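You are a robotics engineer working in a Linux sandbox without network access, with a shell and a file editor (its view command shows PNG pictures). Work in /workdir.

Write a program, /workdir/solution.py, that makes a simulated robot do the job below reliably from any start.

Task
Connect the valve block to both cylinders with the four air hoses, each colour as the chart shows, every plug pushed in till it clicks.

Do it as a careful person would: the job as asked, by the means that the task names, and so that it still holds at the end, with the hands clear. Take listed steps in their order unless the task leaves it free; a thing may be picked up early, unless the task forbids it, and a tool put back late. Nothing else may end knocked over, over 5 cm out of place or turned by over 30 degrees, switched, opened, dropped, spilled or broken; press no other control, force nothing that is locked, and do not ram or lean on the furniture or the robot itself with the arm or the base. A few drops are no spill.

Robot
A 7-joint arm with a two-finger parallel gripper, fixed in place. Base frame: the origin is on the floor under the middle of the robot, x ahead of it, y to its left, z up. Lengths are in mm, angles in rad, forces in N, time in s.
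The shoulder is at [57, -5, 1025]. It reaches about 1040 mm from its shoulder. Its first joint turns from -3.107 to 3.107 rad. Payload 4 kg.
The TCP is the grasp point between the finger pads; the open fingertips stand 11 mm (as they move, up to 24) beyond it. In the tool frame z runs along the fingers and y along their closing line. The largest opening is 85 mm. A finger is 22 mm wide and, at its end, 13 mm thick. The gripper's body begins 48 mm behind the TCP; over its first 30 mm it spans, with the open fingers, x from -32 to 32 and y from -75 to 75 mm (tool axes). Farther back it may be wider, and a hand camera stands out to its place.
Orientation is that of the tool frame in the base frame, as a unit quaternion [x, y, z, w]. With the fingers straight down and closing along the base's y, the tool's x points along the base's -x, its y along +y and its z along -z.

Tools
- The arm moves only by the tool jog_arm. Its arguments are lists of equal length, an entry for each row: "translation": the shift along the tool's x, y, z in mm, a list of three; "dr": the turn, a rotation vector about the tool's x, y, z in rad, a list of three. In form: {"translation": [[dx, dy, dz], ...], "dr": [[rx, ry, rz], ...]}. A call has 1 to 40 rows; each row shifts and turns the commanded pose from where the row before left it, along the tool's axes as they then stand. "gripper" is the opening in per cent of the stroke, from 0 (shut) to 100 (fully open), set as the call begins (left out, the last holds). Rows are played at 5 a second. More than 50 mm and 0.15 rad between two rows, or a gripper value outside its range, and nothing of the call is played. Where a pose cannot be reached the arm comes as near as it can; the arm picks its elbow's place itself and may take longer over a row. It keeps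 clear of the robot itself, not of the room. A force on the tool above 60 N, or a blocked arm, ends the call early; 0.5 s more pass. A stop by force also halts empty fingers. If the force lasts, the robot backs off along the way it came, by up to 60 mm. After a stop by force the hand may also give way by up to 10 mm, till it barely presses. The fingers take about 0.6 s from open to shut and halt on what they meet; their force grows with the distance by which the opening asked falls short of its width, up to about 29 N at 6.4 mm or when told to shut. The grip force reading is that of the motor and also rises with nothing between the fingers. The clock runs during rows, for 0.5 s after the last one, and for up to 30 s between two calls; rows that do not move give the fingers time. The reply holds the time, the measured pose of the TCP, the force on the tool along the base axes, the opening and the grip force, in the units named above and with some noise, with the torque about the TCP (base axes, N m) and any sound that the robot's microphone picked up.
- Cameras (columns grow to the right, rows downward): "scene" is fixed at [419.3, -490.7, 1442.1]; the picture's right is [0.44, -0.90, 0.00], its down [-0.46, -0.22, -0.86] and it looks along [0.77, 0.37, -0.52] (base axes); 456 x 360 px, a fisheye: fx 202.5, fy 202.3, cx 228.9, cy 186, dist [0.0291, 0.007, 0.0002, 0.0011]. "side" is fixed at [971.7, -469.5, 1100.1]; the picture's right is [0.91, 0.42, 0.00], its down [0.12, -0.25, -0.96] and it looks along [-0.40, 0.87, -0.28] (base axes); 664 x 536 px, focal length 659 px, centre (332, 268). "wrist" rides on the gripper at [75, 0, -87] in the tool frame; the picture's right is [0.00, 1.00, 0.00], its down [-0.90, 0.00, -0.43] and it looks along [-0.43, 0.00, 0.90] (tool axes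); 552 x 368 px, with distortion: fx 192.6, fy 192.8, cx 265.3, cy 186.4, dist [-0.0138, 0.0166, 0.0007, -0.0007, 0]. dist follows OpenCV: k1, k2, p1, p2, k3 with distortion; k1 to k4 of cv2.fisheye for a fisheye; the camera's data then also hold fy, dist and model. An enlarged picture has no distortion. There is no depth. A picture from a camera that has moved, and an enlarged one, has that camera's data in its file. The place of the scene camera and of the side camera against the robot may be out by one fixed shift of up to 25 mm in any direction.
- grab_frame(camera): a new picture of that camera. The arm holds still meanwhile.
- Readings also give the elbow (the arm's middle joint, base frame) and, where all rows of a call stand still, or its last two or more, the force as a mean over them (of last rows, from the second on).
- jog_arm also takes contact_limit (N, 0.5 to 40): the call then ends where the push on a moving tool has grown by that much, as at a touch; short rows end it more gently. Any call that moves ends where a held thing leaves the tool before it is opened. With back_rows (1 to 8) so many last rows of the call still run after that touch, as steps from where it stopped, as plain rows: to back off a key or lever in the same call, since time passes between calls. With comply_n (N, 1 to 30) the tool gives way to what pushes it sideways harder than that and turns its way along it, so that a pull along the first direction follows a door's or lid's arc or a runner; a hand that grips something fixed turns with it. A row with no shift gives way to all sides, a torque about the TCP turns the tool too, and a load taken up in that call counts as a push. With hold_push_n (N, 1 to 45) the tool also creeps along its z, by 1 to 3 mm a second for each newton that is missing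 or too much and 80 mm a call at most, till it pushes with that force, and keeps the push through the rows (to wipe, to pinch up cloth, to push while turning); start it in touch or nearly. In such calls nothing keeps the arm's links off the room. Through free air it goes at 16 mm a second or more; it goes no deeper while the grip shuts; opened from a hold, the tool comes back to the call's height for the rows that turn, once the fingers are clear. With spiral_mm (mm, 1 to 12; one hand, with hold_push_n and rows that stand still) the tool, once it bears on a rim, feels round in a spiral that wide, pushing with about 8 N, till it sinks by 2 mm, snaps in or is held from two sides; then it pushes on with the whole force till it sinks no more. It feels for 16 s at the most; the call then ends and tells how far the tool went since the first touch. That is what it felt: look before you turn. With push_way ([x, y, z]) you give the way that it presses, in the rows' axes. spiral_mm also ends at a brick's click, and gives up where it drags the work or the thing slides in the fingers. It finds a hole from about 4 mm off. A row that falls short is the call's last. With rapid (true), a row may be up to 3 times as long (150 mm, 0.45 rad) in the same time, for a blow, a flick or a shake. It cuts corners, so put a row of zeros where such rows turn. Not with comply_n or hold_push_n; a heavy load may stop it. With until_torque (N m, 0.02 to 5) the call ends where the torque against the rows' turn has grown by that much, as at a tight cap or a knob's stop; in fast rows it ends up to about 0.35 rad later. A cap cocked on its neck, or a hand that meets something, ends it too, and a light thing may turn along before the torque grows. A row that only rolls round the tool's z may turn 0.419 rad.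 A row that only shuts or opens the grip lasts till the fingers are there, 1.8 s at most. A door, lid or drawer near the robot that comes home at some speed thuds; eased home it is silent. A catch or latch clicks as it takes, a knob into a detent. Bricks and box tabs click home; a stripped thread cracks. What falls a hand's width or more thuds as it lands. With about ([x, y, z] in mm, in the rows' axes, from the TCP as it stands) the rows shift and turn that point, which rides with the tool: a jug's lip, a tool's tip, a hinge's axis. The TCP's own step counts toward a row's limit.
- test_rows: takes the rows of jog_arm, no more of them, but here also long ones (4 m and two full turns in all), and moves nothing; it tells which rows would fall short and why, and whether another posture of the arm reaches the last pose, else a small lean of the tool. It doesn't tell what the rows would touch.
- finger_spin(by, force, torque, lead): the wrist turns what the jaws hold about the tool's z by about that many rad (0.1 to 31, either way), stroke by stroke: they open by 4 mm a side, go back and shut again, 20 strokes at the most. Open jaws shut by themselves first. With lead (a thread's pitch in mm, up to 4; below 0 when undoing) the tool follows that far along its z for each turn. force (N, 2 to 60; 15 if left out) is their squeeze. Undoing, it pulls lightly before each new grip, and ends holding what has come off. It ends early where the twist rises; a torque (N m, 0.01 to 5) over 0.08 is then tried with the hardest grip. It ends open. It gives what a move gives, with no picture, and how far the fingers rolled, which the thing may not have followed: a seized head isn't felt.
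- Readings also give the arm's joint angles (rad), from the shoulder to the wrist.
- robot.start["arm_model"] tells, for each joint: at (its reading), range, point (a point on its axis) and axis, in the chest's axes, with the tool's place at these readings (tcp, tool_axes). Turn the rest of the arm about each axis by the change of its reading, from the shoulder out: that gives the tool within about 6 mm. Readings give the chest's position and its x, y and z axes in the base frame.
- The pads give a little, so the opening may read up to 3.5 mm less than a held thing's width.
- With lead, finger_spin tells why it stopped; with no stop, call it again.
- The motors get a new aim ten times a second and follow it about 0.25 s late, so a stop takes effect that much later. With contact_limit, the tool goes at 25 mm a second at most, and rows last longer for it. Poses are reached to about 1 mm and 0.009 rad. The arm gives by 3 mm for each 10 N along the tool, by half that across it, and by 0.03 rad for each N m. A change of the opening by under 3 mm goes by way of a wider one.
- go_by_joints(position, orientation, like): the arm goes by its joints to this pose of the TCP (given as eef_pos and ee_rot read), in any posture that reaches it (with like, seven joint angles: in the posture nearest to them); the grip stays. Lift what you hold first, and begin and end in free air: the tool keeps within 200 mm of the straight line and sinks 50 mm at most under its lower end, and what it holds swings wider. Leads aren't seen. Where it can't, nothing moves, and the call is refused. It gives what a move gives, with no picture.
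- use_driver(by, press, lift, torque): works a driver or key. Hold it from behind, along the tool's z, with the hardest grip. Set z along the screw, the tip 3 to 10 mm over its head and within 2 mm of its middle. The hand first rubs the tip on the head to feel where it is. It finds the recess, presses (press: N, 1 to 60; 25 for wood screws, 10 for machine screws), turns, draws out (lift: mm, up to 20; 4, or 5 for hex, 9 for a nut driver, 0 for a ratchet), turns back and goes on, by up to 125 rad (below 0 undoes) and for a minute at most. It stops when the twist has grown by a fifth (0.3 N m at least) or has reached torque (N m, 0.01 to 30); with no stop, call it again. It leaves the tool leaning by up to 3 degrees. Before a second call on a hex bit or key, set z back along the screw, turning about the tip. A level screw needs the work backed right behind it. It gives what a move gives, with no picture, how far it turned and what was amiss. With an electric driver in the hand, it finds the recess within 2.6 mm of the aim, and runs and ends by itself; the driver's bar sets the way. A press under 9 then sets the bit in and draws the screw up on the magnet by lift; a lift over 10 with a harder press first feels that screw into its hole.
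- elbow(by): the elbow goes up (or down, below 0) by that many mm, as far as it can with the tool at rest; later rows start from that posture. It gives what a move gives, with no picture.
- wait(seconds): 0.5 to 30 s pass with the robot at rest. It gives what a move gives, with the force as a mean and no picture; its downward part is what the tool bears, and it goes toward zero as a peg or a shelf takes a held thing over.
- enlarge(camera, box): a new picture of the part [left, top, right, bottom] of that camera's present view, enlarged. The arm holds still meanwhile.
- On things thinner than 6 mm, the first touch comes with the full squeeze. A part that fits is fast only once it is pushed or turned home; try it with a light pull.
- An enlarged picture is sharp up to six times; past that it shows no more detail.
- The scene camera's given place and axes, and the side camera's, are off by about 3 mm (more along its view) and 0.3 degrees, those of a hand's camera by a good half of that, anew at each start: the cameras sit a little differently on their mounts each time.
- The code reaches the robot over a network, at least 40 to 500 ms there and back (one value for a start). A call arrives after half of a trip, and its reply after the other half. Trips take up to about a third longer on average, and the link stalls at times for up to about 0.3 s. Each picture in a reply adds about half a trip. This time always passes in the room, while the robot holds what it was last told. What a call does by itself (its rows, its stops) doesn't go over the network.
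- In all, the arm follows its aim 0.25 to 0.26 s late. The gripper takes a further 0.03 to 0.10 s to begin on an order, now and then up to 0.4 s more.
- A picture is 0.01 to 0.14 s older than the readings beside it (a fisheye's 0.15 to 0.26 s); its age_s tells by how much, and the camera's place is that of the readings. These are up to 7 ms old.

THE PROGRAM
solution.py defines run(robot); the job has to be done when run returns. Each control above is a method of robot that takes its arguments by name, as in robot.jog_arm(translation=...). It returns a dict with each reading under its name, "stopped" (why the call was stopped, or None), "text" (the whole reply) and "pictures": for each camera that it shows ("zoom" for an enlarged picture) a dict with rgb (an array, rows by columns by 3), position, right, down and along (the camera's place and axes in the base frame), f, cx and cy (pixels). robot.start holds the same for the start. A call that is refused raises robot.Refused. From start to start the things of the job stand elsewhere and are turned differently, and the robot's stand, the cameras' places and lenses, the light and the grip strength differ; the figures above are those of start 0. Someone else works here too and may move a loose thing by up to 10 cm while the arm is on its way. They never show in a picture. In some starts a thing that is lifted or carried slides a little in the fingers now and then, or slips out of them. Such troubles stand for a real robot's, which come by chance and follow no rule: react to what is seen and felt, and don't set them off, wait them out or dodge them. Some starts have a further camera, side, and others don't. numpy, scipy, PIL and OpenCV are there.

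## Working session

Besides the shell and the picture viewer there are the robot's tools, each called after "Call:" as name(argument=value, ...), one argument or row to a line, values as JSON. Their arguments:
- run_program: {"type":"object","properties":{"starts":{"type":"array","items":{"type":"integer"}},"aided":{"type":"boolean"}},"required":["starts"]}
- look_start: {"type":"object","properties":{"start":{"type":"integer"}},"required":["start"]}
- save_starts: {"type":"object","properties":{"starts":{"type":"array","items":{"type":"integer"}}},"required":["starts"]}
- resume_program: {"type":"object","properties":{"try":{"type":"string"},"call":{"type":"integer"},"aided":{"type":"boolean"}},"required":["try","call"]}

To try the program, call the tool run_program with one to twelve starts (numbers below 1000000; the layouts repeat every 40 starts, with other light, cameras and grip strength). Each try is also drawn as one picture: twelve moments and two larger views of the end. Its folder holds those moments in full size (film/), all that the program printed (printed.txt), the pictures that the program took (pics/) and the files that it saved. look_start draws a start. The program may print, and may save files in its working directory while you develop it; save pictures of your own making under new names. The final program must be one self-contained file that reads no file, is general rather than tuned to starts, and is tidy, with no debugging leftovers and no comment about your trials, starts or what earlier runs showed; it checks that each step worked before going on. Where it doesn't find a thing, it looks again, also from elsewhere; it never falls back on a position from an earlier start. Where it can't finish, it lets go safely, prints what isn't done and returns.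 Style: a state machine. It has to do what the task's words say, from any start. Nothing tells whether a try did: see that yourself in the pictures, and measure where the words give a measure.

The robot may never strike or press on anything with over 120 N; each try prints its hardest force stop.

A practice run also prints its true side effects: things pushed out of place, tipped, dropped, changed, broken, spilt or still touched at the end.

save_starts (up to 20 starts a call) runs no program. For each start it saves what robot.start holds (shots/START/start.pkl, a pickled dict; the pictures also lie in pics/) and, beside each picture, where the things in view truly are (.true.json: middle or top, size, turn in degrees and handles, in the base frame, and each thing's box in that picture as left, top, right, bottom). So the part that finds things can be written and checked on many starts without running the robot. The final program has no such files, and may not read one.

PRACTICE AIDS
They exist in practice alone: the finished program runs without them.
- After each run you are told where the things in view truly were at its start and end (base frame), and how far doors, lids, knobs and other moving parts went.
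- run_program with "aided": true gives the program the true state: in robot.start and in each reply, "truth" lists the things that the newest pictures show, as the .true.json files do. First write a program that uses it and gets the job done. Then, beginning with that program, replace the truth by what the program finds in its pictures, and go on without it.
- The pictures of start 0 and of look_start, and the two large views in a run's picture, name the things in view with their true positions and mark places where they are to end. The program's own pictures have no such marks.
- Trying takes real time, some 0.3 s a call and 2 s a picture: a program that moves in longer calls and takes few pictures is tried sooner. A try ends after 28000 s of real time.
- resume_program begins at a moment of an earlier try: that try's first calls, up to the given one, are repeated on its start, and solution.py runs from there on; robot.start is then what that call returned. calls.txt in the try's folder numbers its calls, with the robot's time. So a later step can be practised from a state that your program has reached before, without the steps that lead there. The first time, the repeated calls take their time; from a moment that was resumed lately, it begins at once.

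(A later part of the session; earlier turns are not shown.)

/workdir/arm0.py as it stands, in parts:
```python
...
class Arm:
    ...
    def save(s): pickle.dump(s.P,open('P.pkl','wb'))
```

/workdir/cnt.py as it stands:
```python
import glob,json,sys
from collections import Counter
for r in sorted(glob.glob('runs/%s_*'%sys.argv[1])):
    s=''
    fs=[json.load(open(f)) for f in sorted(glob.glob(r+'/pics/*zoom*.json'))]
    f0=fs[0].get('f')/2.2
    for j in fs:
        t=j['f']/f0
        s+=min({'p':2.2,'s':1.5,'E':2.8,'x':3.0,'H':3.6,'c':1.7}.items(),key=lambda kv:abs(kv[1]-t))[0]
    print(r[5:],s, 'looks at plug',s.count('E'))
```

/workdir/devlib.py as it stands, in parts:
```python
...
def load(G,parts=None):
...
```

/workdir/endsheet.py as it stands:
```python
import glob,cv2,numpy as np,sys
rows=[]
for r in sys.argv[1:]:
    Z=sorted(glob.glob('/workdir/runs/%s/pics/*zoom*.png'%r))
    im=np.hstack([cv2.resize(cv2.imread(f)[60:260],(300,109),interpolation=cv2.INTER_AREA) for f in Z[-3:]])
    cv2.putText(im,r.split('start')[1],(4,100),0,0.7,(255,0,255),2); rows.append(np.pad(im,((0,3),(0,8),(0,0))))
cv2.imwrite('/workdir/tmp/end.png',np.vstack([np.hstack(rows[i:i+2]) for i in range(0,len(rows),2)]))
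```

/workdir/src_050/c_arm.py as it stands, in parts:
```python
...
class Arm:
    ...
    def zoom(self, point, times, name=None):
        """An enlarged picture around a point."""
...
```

```bash
cd /workdir; python3 cnt.py 052; python3 endsheet.py $(ls runs | grep ^052_); python3 - <<'E'
from PIL import Image
a=Image.open('/workdir/runs/052_start2030/film.png'); b=Image.open('/workdir/runs/052_start2023/film.png')
o=Image.new('RGB',(1280,800)); o.paste(a.crop((0,600,1280,1000)),(0,0)); o.paste(b.crop((0,600,1280,1000)),(0,400)); o.save('/workdir/tmp/a.png')
E
```

```text
052_start2016 ppppsssxxxxEHHsEHHsEHHsEHsEHHsEHHsEHHsEHHxxx looks at plug 8
052_start2017 ppppsssxxxxEHsEHsEHsEsEHsEHsEHsEHHsEHHxxx looks at plug 9
052_start2018 ppppsssxxxxEHHHsEHHsxxEHHsEHHsEHsEHsEHHsEHHxxx looks at plug 8
052_start2020 ppppsssxxxxEsxxxxEHHsEHsxxEsxxEHsEHsEHsEHsEHHsEHxxx looks at plug 10
052_start2023 ppppsssxxxxEHHsEHHsxxEHHsEEEsEsEsEsEHHsEHsEHHsEsEHHsEsEHHxxx looks at plug 16
052_start2024 ppppsssxxxxEHHsEHHsxxEHHsEHHsEsEHHsEHHsEHHsEHHxxx looks at plug 9
052_start2027 ppppsssxxxEHHsEHsxxEsxxEHHsEHsEHHHsEHHsEHsEHHxxx looks at plug 9
052_start2028 ppppsssxxxxEsxxxxEsxxxxEHHsEHHsEsEsEHsEHHsEHsEHHsEHHsEHxxx looks at plug 12
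052_start2030 ppppsssxxxxEHHsEHsEsEHHsssEsEHHHsEHsEHsEHHsEHHxxx looks at plug 10
052_start2032 ppppsssxxxxEHsEHHsEHsEHsEHHsEHsEHHsEHHxxx looks at plug 8
052_start2034 ppppsssxxxxEHHsEHHsEHsEHsEHHsEHHxxxsEHHsEHHxxx looks at plug 8
052_start2035 ppppsssxxxxEHHsEHsEHHsEHHsEHHsEHsEHHsEHxxx looks at plug 8
```

View /workdir/tmp/end.png

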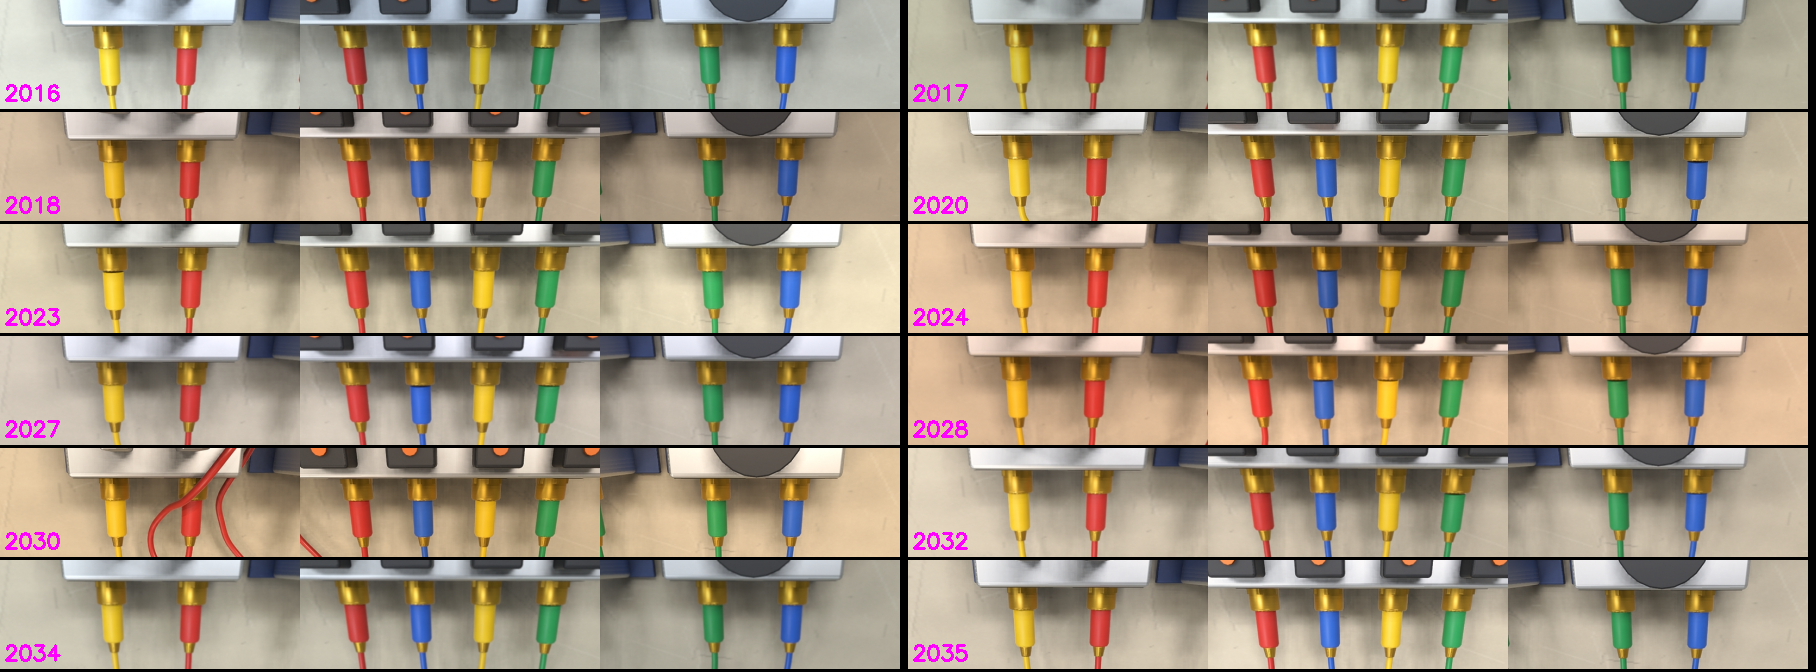

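View /workdir/tmp/a.png

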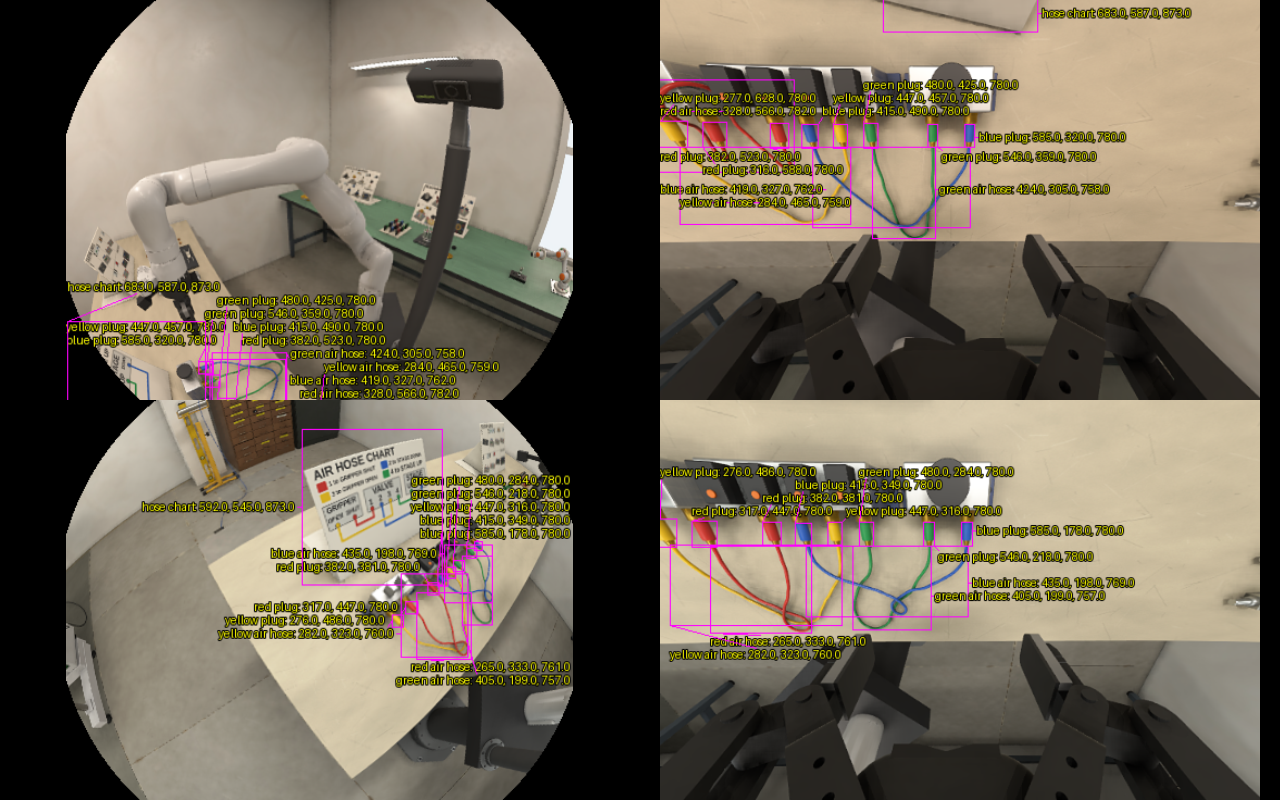

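```bash
cd /workdir; cat > zs.py <<'E'
import glob,json,cv2,numpy as np,sys
r,kinds,lo,hi=sys.argv[1],sys.argv[2],int(sys.argv[3]),int(sys.argv[4])
fs=sorted(glob.glob(f'/workdir/runs/{r}/pics/*zoom.json')); f0=json.load(open(fs[0]))['f']/2.2
ims=[]
for k,f in enumerate(fs):
    t=json.load(open(f))['f']/f0
    c=min({'p':2.2,'s':1.5,'E':2.8,'x':3.0,'H':3.6,'c':1.7}.items(),key=lambda kv:abs(kv[1]-t))[0]
    if c in kinds and lo<=k<=hi:
        im=cv2.resize(cv2.imread(f.replace('.json','.png')),(384,256),interpolation=cv2.INTER_AREA); cv2.putText(im,'%d %s %s'%(k,c,f.split('/')[-1][:3]),(4,24),0,0.7,(255,0,255),2); ims.append(im)
while len(ims)%4: ims.append(ims[0]*0)
cv2.imwrite('/workdir/tmp/a.png',np.vstack([np.hstack(ims[i:i+4]) for i in range(0,len(ims),4)])); print(len(ims))
E
python3 zs.py 052_start2023 Es 24 36
```

```text
12
```

View /workdir/tmp/a.png

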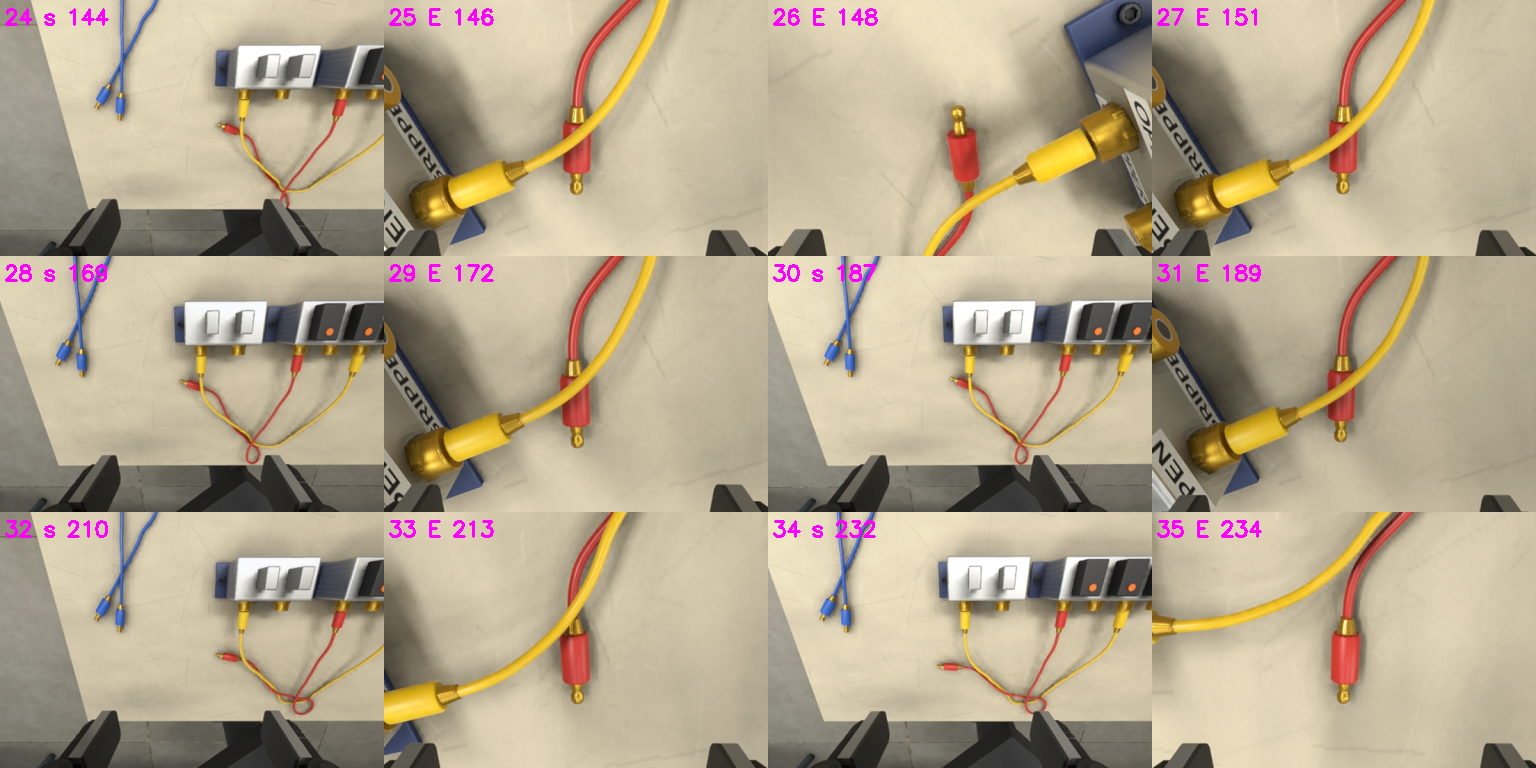

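```bash
cd /workdir; python3 zs.py 052_start2030 Es 16 30
```

```text
12
```

View /workdir/tmp/a.png

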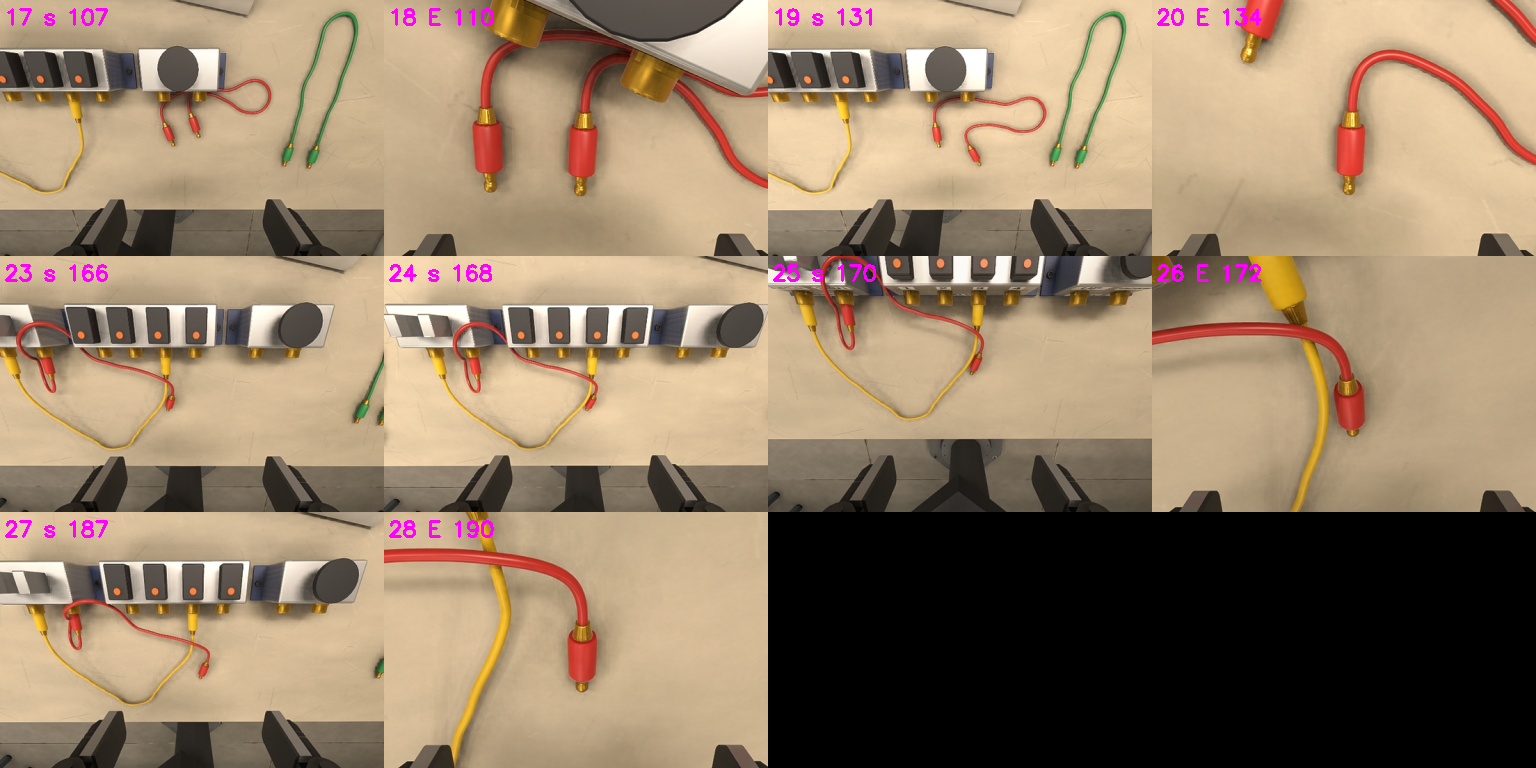

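Call:
run_program(
  starts=[221,1025,2036,2037,2038,2039,3025,3033,3023,3030,3028,3021],
)

```text
start 221: the program ran to its end; ended at 804 s after 362 calls; force stops 0; side effects: none; picture: runs/053_start221/film.png
truly, at the start (base frame, mm): red air hose middle [699.0, 228.0, 743.0]; red plug middle [574.0, 238.0, 747.0], turned -42.0 degrees; red plug middle [611.0, 204.0, 747.0], turned -42.0 degrees; blue air hose middle [225.0, 594.0, 743.0]; blue plug middle [115.0, 524.0, 747.0], turned -46.0 degrees; blue plug middle [150.0, 488.0, 747.0], turned -46.0 degrees; yellow air hose middle [370.0, 697.0, 744.0]; yellow plug middle [256.0, 635.0, 748.0], turned -50.0 degrees; yellow plug middle [287.0, 597.0, 747.0], turned -51.0 degrees; green air hose middle [882.0, 140.0, 743.0]; green plug middle [768.0, 76.0, 747.0], turned -50.0 degrees; green plug middle [801.0, 38.0, 747.0], turned -50.0 degrees
truly, at the end (base frame, mm): red air hose middle [310.0, 451.0, 762.0]; red plug middle [453.0, 452.0, 780.0], turned 135.0 degrees; red plug middle [387.0, 518.0, 780.0], turned 135.0 degrees; blue air hose middle [490.0, 256.0, 763.0]; blue plug middle [656.0, 249.0, 780.0], turned 135.0 degrees; blue plug middle [486.0, 419.0, 780.0], turned 135.0 degrees; yellow air hose middle [354.0, 394.0, 757.0]; yellow plug middle [518.0, 387.0, 780.0], turned 135.0 degrees; yellow plug middle [347.0, 557.0, 780.0], turned 136.0 degrees; green air hose middle [497.0, 242.0, 758.0]; green plug middle [551.0, 354.0, 780.0], turned 135.0 degrees; green plug middle [616.0, 289.0, 780.0], turned 135.0 degrees; hose chart middle [665.0, 633.0, 873.0], turned -51.0 degrees
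All four hoses are connected as the chart shows.

start 1025: the program ran to its end; ended at 666 s after 283 calls; force stops 0; side effects: none; picture: runs/053_start1025/film.png
truly, at the start (base frame, mm): red air hose middle [500.0, 296.0, 778.0]; red plug middle [447.0, 202.0, 747.0], turned -15.0 degrees; red plug middle [496.0, 189.0, 747.0], turned -15.0 degrees; blue air hose middle [16.0, 674.0, 743.0]; blue plug middle [-102.0, 620.0, 747.0], turned -55.0 degrees; blue plug middle [-73.0, 580.0, 747.0], turned -55.0 degrees; yellow air hose middle [163.0, 680.0, 743.0]; yellow plug middle [76.0, 599.0, 747.0], turned -53.0 degrees; yellow plug middle [106.0, 559.0, 747.0], turned -53.0 degrees; green air hose middle [569.0, 170.0, 743.0]; green plug middle [445.0, 131.0, 747.0], turned -62.0 degrees; green plug middle [468.0, 87.0, 747.0], turned -62.0 degrees
truly, at the end (base frame, mm): red air hose middle [162.0, 435.0, 764.0]; red plug middle [276.0, 487.0, 780.0], turned 133.0 degrees; red plug middle [210.0, 553.0, 780.0], turned 135.0 degrees; blue air hose middle [312.0, 292.0, 764.0]; blue plug middle [479.0, 284.0, 780.0], turned 135.0 degrees; blue plug middle [309.0, 455.0, 780.0], turned 135.0 degrees; yellow air hose middle [187.0, 424.0, 758.0]; yellow plug middle [340.0, 422.0, 780.0], turned 134.0 degrees; yellow plug middle [171.0, 592.0, 780.0], turned 135.0 degrees; green air hose middle [317.0, 270.0, 758.0]; green plug middle [440.0, 324.0, 780.0], turned 135.0 degrees; green plug middle [374.0, 390.0, 780.0], turned 135.0 degrees; hose chart middle [501.0, 598.0, 873.0], turned -58.0 degrees
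All four hoses are connected as the chart shows.

start 2036: the program ran to its end; ended at 603 s after 275 calls; force stops 0; side effects: none; picture: runs/053_start2036/film.png
truly, at the start (base frame, mm): red air hose middle [478.0, -132.0, 771.0]; red plug middle [365.0, -158.0, 747.0], turned -76.0 degrees; red plug middle [380.0, -208.0, 747.0], turned -74.0 degrees; blue air hose middle [627.0, 508.0, 743.0]; blue plug middle [499.0, 534.0, 747.0], turned -90.0 degrees; blue plug middle [499.0, 484.0, 747.0], turned -91.0 degrees; yellow air hose middle [555.0, 393.0, 743.0]; yellow plug middle [425.0, 402.0, 747.0], turned -83.0 degrees; yellow plug middle [431.0, 352.0, 747.0], turned -83.0 degrees; green air hose middle [466.0, -290.0, 743.0]; green plug middle [336.0, -276.0, 747.0], turned -86.0 degrees; green plug middle [340.0, -326.0, 747.0], turned -86.0 degrees
truly, at the end (base frame, mm): red air hose middle [366.0, 137.0, 773.0]; red plug middle [490.0, 99.0, 780.0], turned 90.0 degrees; red plug middle [490.0, 192.0, 780.0], turned 90.0 degrees; blue air hose middle [377.0, -65.0, 763.0]; blue plug middle [490.0, -188.0, 780.0], turned 90.0 degrees; blue plug middle [489.0, 53.0, 780.0], turned 90.0 degrees; yellow air hose middle [379.0, 127.0, 759.0]; yellow plug middle [490.0, 7.0, 780.0], turned 90.0 degrees; yellow plug middle [490.0, 248.0, 780.0], turned 90.0 degrees; green air hose middle [365.0, -83.0, 759.0]; green plug middle [489.0, -132.0, 780.0], turned 90.0 degrees; green plug middle [490.0, -39.0, 780.0], turned 90.0 degrees; hose chart middle [748.0, -50.0, 873.0], turned -86.0 degrees
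All four hoses are connected as the chart shows.

start 2037: the program ran to its end; ended at 567 s after 269 calls; force stops 0; side effects: none; picture: runs/053_start2037/film.png
truly, at the start (base frame, mm): red air hose middle [677.0, 192.0, 743.0]; red plug middle [584.0, 101.0, 747.0], turned -34.0 degrees; red plug middle [626.0, 73.0, 747.0], turned -34.0 degrees; blue air hose middle [158.0, 673.0, 745.0]; blue plug middle [27.0, 673.0, 747.0], turned -79.0 degrees; blue plug middle [36.0, 628.0, 747.0], turned -80.0 degrees; yellow air hose middle [229.0, 665.0, 745.0]; yellow plug middle [138.0, 582.0, 747.0], turned -38.0 degrees; yellow plug middle [147.0, 563.0, 747.0], turned -47.0 degrees; green air hose middle [771.0, 144.0, 743.0]; green plug middle [670.0, 61.0, 747.0], turned -40.0 degrees; green plug middle [708.0, 29.0, 747.0], turned -40.0 degrees
truly, at the end (base frame, mm): red air hose middle [229.0, 358.0, 761.0]; red plug middle [347.0, 416.0, 780.0], turned 135.0 degrees; red plug middle [281.0, 482.0, 780.0], turned 135.0 degrees; blue air hose middle [385.0, 220.0, 759.0]; blue plug middle [550.0, 214.0, 780.0], turned 135.0 degrees; blue plug middle [380.0, 384.0, 780.0], turned 135.0 degrees; yellow air hose middle [264.0, 372.0, 764.0]; yellow plug middle [412.0, 351.0, 780.0], turned -45.0 degrees; yellow plug middle [242.0, 522.0, 780.0], turned -45.0 degrees; green air hose middle [386.0, 200.0, 759.0]; green plug middle [510.0, 253.0, 780.0], turned 135.0 degrees; green plug middle [445.0, 319.0, 780.0], turned 135.0 degrees; hose chart middle [691.0, 524.0, 873.0], turned -41.0 degrees
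All four hoses are connected as the chart shows.

start 2038: the program ran to its end; ended at 580 s after 274 calls; force stops 0; side effects: none; picture: runs/053_start2038/film.png
truly, at the start (base frame, mm): red air hose middle [769.0, 156.0, 745.0]; red plug middle [641.0, 102.0, 747.0], turned -60.0 degrees; red plug middle [679.0, 77.0, 748.0], turned -65.0 degrees; blue air hose middle [222.0, 716.0, 743.0]; blue plug middle [131.0, 623.0, 747.0], turned -34.0 degrees; blue plug middle [172.0, 595.0, 747.0], turned -34.0 degrees; yellow air hose middle [336.0, 563.0, 743.0]; yellow plug middle [209.0, 544.0, 747.0], turned -75.0 degrees; yellow plug middle [223.0, 496.0, 747.0], turned -75.0 degrees; green air hose middle [779.0, 79.0, 745.0]; green plug middle [678.0, -1.0, 747.0], turned -41.0 degrees; green plug middle [713.0, -35.0, 747.0], turned -41.0 degrees; hose chart middle [635.0, 478.0, 873.0], turned -41.0 degrees
truly, at the end (base frame, mm): red air hose middle [298.0, 288.0, 760.0]; red plug middle [418.0, 346.0, 780.0], turned 135.0 degrees; red plug middle [351.0, 411.0, 780.0], turned 135.0 degrees; blue air hose middle [456.0, 149.0, 758.0]; blue plug middle [620.0, 143.0, 780.0], turned 135.0 degrees; blue plug middle [450.0, 313.0, 780.0], turned 135.0 degrees; yellow air hose middle [321.0, 285.0, 761.0]; yellow plug middle [482.0, 281.0, 780.0], turned 135.0 degrees; yellow plug middle [312.0, 451.0, 780.0], turned 135.0 degrees; green air hose middle [453.0, 133.0, 768.0]; green plug middle [581.0, 183.0, 780.0], turned -44.0 degrees; green plug middle [515.0, 248.0, 780.0], turned 135.0 degrees; hose chart middle [635.0, 478.0, 873.0], turned -41.0 degrees
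All four hoses are connected as the chart shows.

start 2039: the program ran to its end; ended at 671 s after 304 calls; force stops 0; side effects: none; picture: runs/053_start2039/film.png
truly, at the start (base frame, mm): red air hose middle [466.0, -343.0, 743.0]; red plug middle [355.0, -270.0, 747.0], turned -85.0 degrees; red plug middle [359.0, -320.0, 747.0], turned -85.0 degrees; blue air hose middle [515.0, 350.0, 743.0]; blue plug middle [387.0, 371.0, 747.0], turned -88.0 degrees; blue plug middle [388.0, 321.0, 747.0], turned -88.0 degrees; yellow air hose middle [585.0, 295.0, 743.0]; yellow plug middle [456.0, 286.0, 747.0], turned -75.0 degrees; yellow plug middle [468.0, 238.0, 747.0], turned -75.0 degrees; green air hose middle [462.0, -627.0, 743.0]; green plug middle [379.0, -527.0, 747.0], turned -130.0 degrees; green plug middle [347.0, -565.0, 747.0], turned -130.0 degrees
truly, at the end (base frame, mm): red air hose middle [328.0, 88.0, 762.0]; red plug middle [439.0, -1.0, 780.0], turned 89.0 degrees; red plug middle [440.0, 92.0, 780.0], turned 90.0 degrees; blue air hose middle [327.0, -166.0, 764.0]; blue plug middle [440.0, -288.0, 780.0], turned 90.0 degrees; blue plug middle [440.0, -47.0, 780.0], turned 90.0 degrees; yellow air hose middle [329.0, 28.0, 759.0]; yellow plug middle [440.0, -93.0, 780.0], turned 90.0 degrees; yellow plug middle [440.0, 148.0, 780.0], turned 91.0 degrees; green air hose middle [315.0, -184.0, 758.0]; green plug middle [440.0, -232.0, 780.0], turned 90.0 degrees; green plug middle [440.0, -139.0, 780.0], turned 90.0 degrees
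All four hoses are connected as the chart shows.

start 3025: the program ran to its end; ended at 610 s after 270 calls; force stops 0; side effects: none; picture: runs/053_start3025/film.png
truly, at the start (base frame, mm): red air hose middle [500.0, 296.0, 778.0]; red plug middle [447.0, 202.0, 747.0], turned -15.0 degrees; red plug middle [496.0, 188.0, 747.0], turned -16.0 degrees; blue air hose middle [17.0, 674.0, 743.0]; blue plug middle [-102.0, 620.0, 747.0], turned -55.0 degrees; blue plug middle [-73.0, 580.0, 747.0], turned -55.0 degrees; yellow air hose middle [164.0, 680.0, 743.0]; yellow plug middle [76.0, 599.0, 747.0], turned -53.0 degrees; yellow plug middle [106.0, 559.0, 747.0], turned -53.0 degrees; green air hose middle [569.0, 170.0, 743.0]; green plug middle [445.0, 130.0, 747.0], turned -62.0 degrees; green plug middle [468.0, 86.0, 747.0], turned -62.0 degrees; hose chart middle [502.0, 598.0, 873.0], turned -58.0 degrees
truly, at the end (base frame, mm): red air hose middle [161.0, 435.0, 762.0]; red plug middle [276.0, 487.0, 780.0], turned 133.0 degrees; red plug middle [211.0, 553.0, 780.0], turned 135.0 degrees; blue air hose middle [312.0, 292.0, 765.0]; blue plug middle [479.0, 284.0, 780.0], turned 135.0 degrees; blue plug middle [309.0, 455.0, 780.0], turned 135.0 degrees; yellow air hose middle [188.0, 424.0, 758.0]; yellow plug middle [341.0, 422.0, 780.0], turned 134.0 degrees; yellow plug middle [171.0, 592.0, 780.0], turned 135.0 degrees; green air hose middle [317.0, 270.0, 759.0]; green plug middle [440.0, 324.0, 780.0], turned 135.0 degrees; green plug middle [374.0, 390.0, 780.0], turned 135.0 degrees; hose chart middle [502.0, 598.0, 873.0], turned -58.0 degrees
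All four hoses are connected as the chart shows.

start 3033: the program ran to its end; ended at 1058 s after 465 calls; force stops 0; side effects: none; picture: runs/053_start3033/film.png
truly, at the start (base frame, mm): red air hose middle [453.0, 358.0, 815.0]; red plug middle [417.0, 289.0, 747.0], turned -29.0 degrees; red plug middle [461.0, 265.0, 747.0], turned -29.0 degrees; blue air hose middle [3.0, 724.0, 743.0]; blue plug middle [-92.0, 635.0, 747.0], turned -36.0 degrees; blue plug middle [-52.0, 606.0, 747.0], turned -36.0 degrees; yellow air hose middle [76.0, 620.0, 743.0]; yellow plug middle [33.0, 497.0, 747.0], turned -9.0 degrees; yellow plug middle [82.0, 490.0, 747.0], turned -9.0 degrees; green air hose middle [614.0, 200.0, 743.0]; green plug middle [521.0, 108.0, 747.0], turned -35.0 degrees; green plug middle [562.0, 80.0, 747.0], turned -35.0 degrees
truly, at the end (base frame, mm): red air hose middle [198.0, 414.0, 772.0]; red plug middle [211.0, 553.0, 780.0], turned 136.0 degrees; red plug middle [276.0, 487.0, 780.0], turned 135.0 degrees; blue air hose middle [312.0, 291.0, 763.0]; blue plug middle [478.0, 283.0, 780.0], turned 135.0 degrees; blue plug middle [309.0, 455.0, 780.0], turned 135.0 degrees; yellow air hose middle [189.0, 448.0, 779.0]; yellow plug middle [341.0, 422.0, 780.0], turned 134.0 degrees; yellow plug middle [170.0, 592.0, 780.0], turned 135.0 degrees; green air hose middle [318.0, 269.0, 758.0]; green plug middle [440.0, 324.0, 780.0], turned 135.0 degrees; green plug middle [374.0, 390.0, 780.0], turned 135.0 degrees
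All four hoses are connected as the chart shows.

start 3023: the program ran to its end; ended at 714 s after 346 calls; force stops 0; side effects: none; picture: runs/053_start3023/film.png
truly, at the start (base frame, mm): red air hose middle [646.0, 162.0, 743.0]; red plug middle [515.0, 184.0, 747.0], turned -74.0 degrees; red plug middle [529.0, 136.0, 747.0], turned -74.0 degrees; blue air hose middle [241.0, 687.0, 745.0]; blue plug middle [122.0, 656.0, 749.0], turned 98.0 degrees; blue plug middle [129.0, 625.0, 747.0], turned 123.0 degrees; yellow air hose middle [225.0, 585.0, 743.0]; yellow plug middle [109.0, 525.0, 747.0], turned -54.0 degrees; yellow plug middle [140.0, 486.0, 747.0], turned -52.0 degrees; green air hose middle [626.0, 70.0, 743.0]; green plug middle [522.0, -12.0, 747.0], turned -18.0 degrees; green plug middle [569.0, -27.0, 747.0], turned -17.0 degrees; hose chart middle [593.0, 545.0, 873.0], turned -46.0 degrees
truly, at the end (base frame, mm): red air hose middle [251.0, 343.0, 760.0]; red plug middle [382.0, 381.0, 780.0], turned 135.0 degrees; red plug middle [317.0, 447.0, 780.0], turned 135.0 degrees; blue air hose middle [435.0, 198.0, 771.0]; blue plug middle [585.0, 178.0, 780.0], turned -45.0 degrees; blue plug middle [415.0, 348.0, 780.0], turned -45.0 degrees; yellow air hose middle [283.0, 323.0, 760.0]; yellow plug middle [447.0, 316.0, 780.0], turned 135.0 degrees; yellow plug middle [277.0, 486.0, 780.0], turned 136.0 degrees; green air hose middle [405.0, 199.0, 759.0]; green plug middle [546.0, 218.0, 780.0], turned 135.0 degrees; green plug middle [480.0, 283.0, 780.0], turned 135.0 degrees; hose chart middle [593.0, 545.0, 873.0], turned -46.0 degrees
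All four hoses are connected as the chart shows.

start 3030: the program ran to its end; ended at 760 s after 330 calls; force stops 0; side effects: none; picture: runs/053_start3030/film.png
truly, at the start (base frame, mm): red air hose middle [615.0, 305.0, 743.0]; red plug middle [509.0, 320.0, 747.0], turned -25.0 degrees; red plug middle [555.0, 299.0, 747.0], turned -25.0 degrees; blue air hose middle [144.0, 725.0, 743.0]; blue plug middle [18.0, 693.0, 747.0], turned -66.0 degrees; blue plug middle [36.0, 656.0, 747.0], turned -67.0 degrees; yellow air hose middle [205.0, 625.0, 743.0]; yellow plug middle [127.0, 524.0, 747.0], turned -27.0 degrees; yellow plug middle [169.0, 497.0, 747.0], turned -25.0 degrees; green air hose middle [755.0, 195.0, 743.0]; green plug middle [640.0, 132.0, 747.0], turned -50.0 degrees; green plug middle [672.0, 94.0, 747.0], turned -50.0 degrees
truly, at the end (base frame, mm): red air hose middle [329.0, 565.0, 782.0]; red plug middle [382.0, 522.0, 780.0], turned -45.0 degrees; red plug middle [316.0, 588.0, 780.0], turned 135.0 degrees; blue air hose middle [419.0, 327.0, 763.0]; blue plug middle [585.0, 320.0, 780.0], turned 135.0 degrees; blue plug middle [415.0, 490.0, 780.0], turned 135.0 degrees; yellow air hose middle [284.0, 465.0, 758.0]; yellow plug middle [447.0, 457.0, 780.0], turned 135.0 degrees; yellow plug middle [277.0, 628.0, 780.0], turned 135.0 degrees; green air hose middle [424.0, 304.0, 758.0]; green plug middle [546.0, 359.0, 780.0], turned 135.0 degrees; green plug middle [480.0, 425.0, 780.0], turned 135.0 degrees; hose chart middle [683.0, 587.0, 873.0], turned -55.0 degrees
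All four hoses are connected as the chart shows.

start 3028: the program ran to its end; ended at 717 s after 345 calls; force stops 0; side effects: none; picture: runs/053_start3028/film.png
truly, at the start (base frame, mm): red air hose middle [507.0, -339.0, 743.0]; red plug middle [426.0, -253.0, 747.0], turned -73.0 degrees; red plug middle [441.0, -300.0, 747.0], turned -73.0 degrees; blue air hose middle [585.0, 274.0, 743.0]; blue plug middle [496.0, 370.0, 747.0], turned -126.0 degrees; blue plug middle [467.0, 330.0, 747.0], turned -126.0 degrees; yellow air hose middle [514.0, 90.0, 800.0]; yellow plug middle [449.0, 175.0, 747.0], turned -114.0 degrees; yellow plug middle [428.0, 129.0, 747.0], turned -114.0 degrees; green air hose middle [625.0, -513.0, 743.0]; green plug middle [498.0, -481.0, 747.0], turned -93.0 degrees; green plug middle [496.0, -531.0, 747.0], turned -93.0 degrees
truly, at the end (base frame, mm): red air hose middle [400.0, 109.0, 762.0]; red plug middle [490.0, -1.0, 780.0], turned 90.0 degrees; red plug middle [490.0, 92.0, 780.0], turned 90.0 degrees; blue air hose middle [377.0, -163.0, 765.0]; blue plug middle [490.0, -288.0, 780.0], turned 90.0 degrees; blue plug middle [489.0, -47.0, 780.0], turned 90.0 degrees; yellow air hose middle [388.0, 41.0, 766.0]; yellow plug middle [490.0, -93.0, 780.0], turned 90.0 degrees; yellow plug middle [490.0, 148.0, 780.0], turned 90.0 degrees; green air hose middle [365.0, -183.0, 757.0]; green plug middle [490.0, -232.0, 780.0], turned 90.0 degrees; green plug middle [490.0, -139.0, 780.0], turned 90.0 degrees; hose chart middle [783.0, -202.0, 873.0], turned -93.0 degrees
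All four hoses are connected as the chart shows.

start 3021: the program ran to its end; ended at 823 s after 390 calls; force stops 0; side effects: none; picture: runs/053_start3021/film.png
truly, at the start (base frame, mm): red air hose middle [699.0, 228.0, 743.0]; red plug middle [574.0, 238.0, 747.0], turned -42.0 degrees; red plug middle [611.0, 204.0, 747.0], turned -42.0 degrees; blue air hose middle [225.0, 594.0, 743.0]; blue plug middle [115.0, 524.0, 747.0], turned -46.0 degrees; blue plug middle [150.0, 488.0, 747.0], turned -46.0 degrees; yellow air hose middle [370.0, 697.0, 744.0]; yellow plug middle [256.0, 635.0, 748.0], turned -50.0 degrees; yellow plug middle [287.0, 597.0, 747.0], turned -51.0 degrees; green air hose middle [882.0, 140.0, 743.0]; green plug middle [768.0, 76.0, 747.0], turned -50.0 degrees; green plug middle [801.0, 38.0, 747.0], turned -50.0 degrees
truly, at the end (base frame, mm): red air hose middle [310.0, 451.0, 763.0]; red plug middle [453.0, 452.0, 780.0], turned 135.0 degrees; red plug middle [387.0, 518.0, 780.0], turned 136.0 degrees; blue air hose middle [490.0, 256.0, 763.0]; blue plug middle [656.0, 249.0, 780.0], turned 135.0 degrees; blue plug middle [486.0, 419.0, 780.0], turned 135.0 degrees; yellow air hose middle [354.0, 395.0, 758.0]; yellow plug middle [518.0, 387.0, 780.0], turned 135.0 degrees; yellow plug middle [348.0, 557.0, 780.0], turned 135.0 degrees; green air hose middle [497.0, 242.0, 759.0]; green plug middle [551.0, 354.0, 780.0], turned 135.0 degrees; green plug middle [616.0, 289.0, 780.0], turned 135.0 degrees; hose chart middle [665.0, 633.0, 873.0], turned -51.0 degrees
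All four hoses are connected as the chart shows.
```

```bash
cd /workdir; python3 cnt.py 053; python3 endsheet.py $(ls runs | grep ^053_); for b in 050 051 052 053; do python3 cnt.py $b; done | awk '{n++; if ($NF>8) m++; if($NF>x)x=$NF} END{print n,m,x}'; cmp solution.py tmp/final_050.py && cmp solution.py runs/053_start3021/solution.py && echo same; grep -n -i -E "start [0-9]|trial|debug|open\(|pickle|truth" solution.py
```

```text
053_start1025 ppppsssxxxxEHHsEHHsEHHsEHHsEHsEHsEHHsEHHxxx looks at plug 8
053_start2036 ppppsssxxxxEHHHsEHHsEHHsEHHsEHHsEHHsEHHsEHHxxx looks at plug 8
053_start2037 ppppsssxxxxEHHsEHHsxxEHHsEHHsEHsEHsEHHsEHxxx looks at plug 8
053_start2038 ppppsssxxxxEHHsEHHsxxEHHHsEHHsxxEHHsEHHsEHsEHHxxx looks at plug 8
053_start2039 ppppsssxxxxEHHsEHsEHsssssssssEHsEHHsEHHHsEHsEHHxxx looks at plug 8
053_start221 ppppsssxxxxEsxxEHHsEHHsEsEHHsEsEsEsEHsEHsEHHsEHHsEHHxxx looks at plug 13
053_start3021 ppppsssxxxxEsxxxEHHsEHHsEsEHsEsEsEsEsEHsEHHsEHsEHHsEHHxxx looks at plug 14
053_start3023 ppppsssxxxxEHHHsEHsxxEsEHHsEHsEHHsEHHsEsEHHsEsEHxxx looks at plug 11
053_start3025 ppppsssxxxxEHHsEHHHsEHHsEHHsEHHsEHHsEHHsEHHxxx looks at plug 8
053_start3028 ppppsssxxxxEsxxxxEsxxxxEHsEHsEsEHHsEHHsEHHsEHHsEHsEHHxxx looks at plug 11
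053_start3030 ppppsssxxxxEHHsEHsEsEHsssEsEsEHHHsEHsEHsEHsEHxxx looks at plug 11
053_start3033 ppppsssxxxxEHsEHsEsEHHsEHHsEsEsEHssEsEsssssEssssEssssEsssssEsEHHsEHHsEHHxxx looks at plug 17
48 23 17
same
371:    def contrast(trials, reach):
372:        spots, across = pixels(trials), reach / scale * normals
384:            trials = random.multivariate_normal(x, spread, 400)
385:            cost = 0.003 * np.sum((trials / doubt) ** 2, axis=1) - contrast(trials, reach).mean(1)
386:            best = trials[np.argsort(cost)[:30]]
```

View /workdir/tmp/end.png

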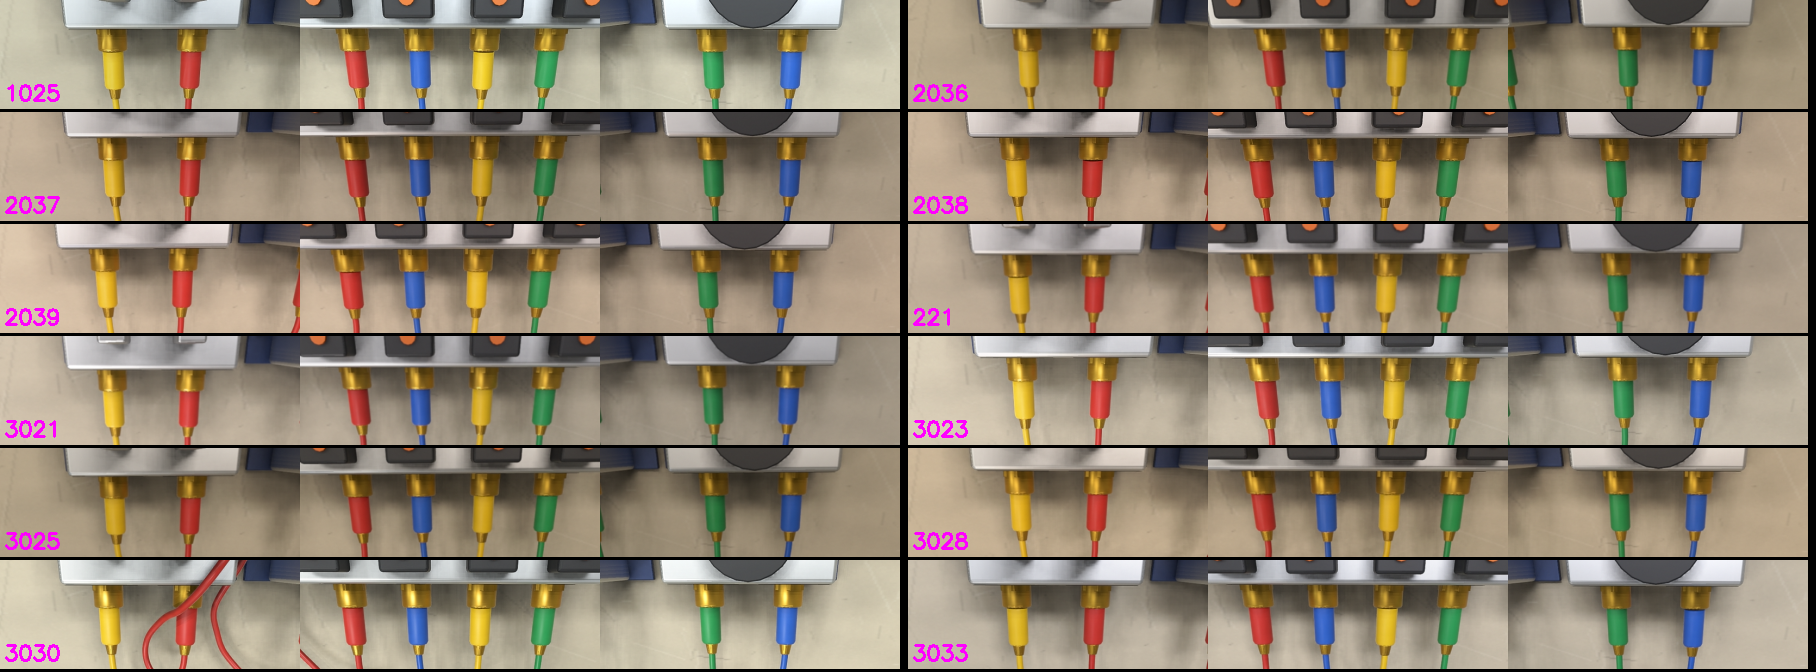

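```bash
cd /workdir; python3 zs.py 053_start2039 s 20 28; cp tmp/a.png tmp/b.png; python3 zs.py 053_start3033 Es 33 62; python3 - <<'E'
import cv2,numpy as np
a=cv2.imread('/workdir/tmp/a.png'); b=cv2.imread('/workdir/tmp/b.png')
t=lambda im:[im[r:r+256,c:c+384] for r in range(0,im.shape[0],256) for c in range(0,1536,384)]
A,B=t(a),t(b)
pick=[B[0],B[4],B[7],B[8]]+[A[i] for i in (0,2,3,5,9,10,14,15,19,20,25,26)]
cv2.imwrite('/workdir/tmp/a.png',np.vstack([np.hstack(pick[i:i+4]) for i in range(0,16,4)]))
E
```

```text
12
32
```

View /workdir/tmp/a.png

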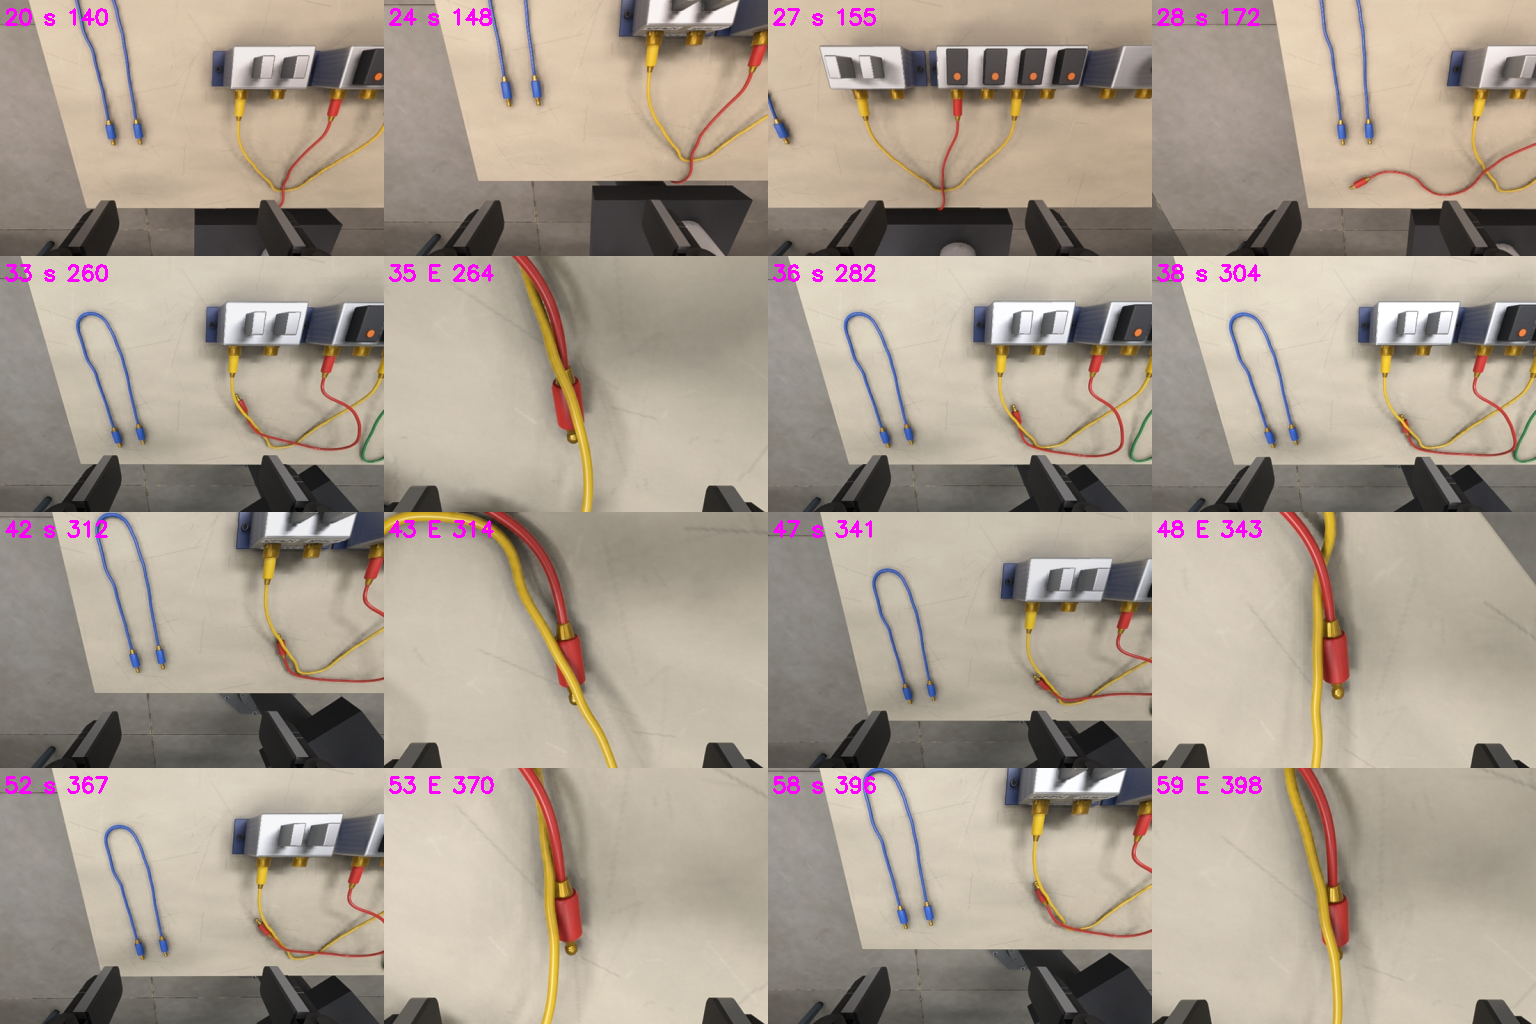

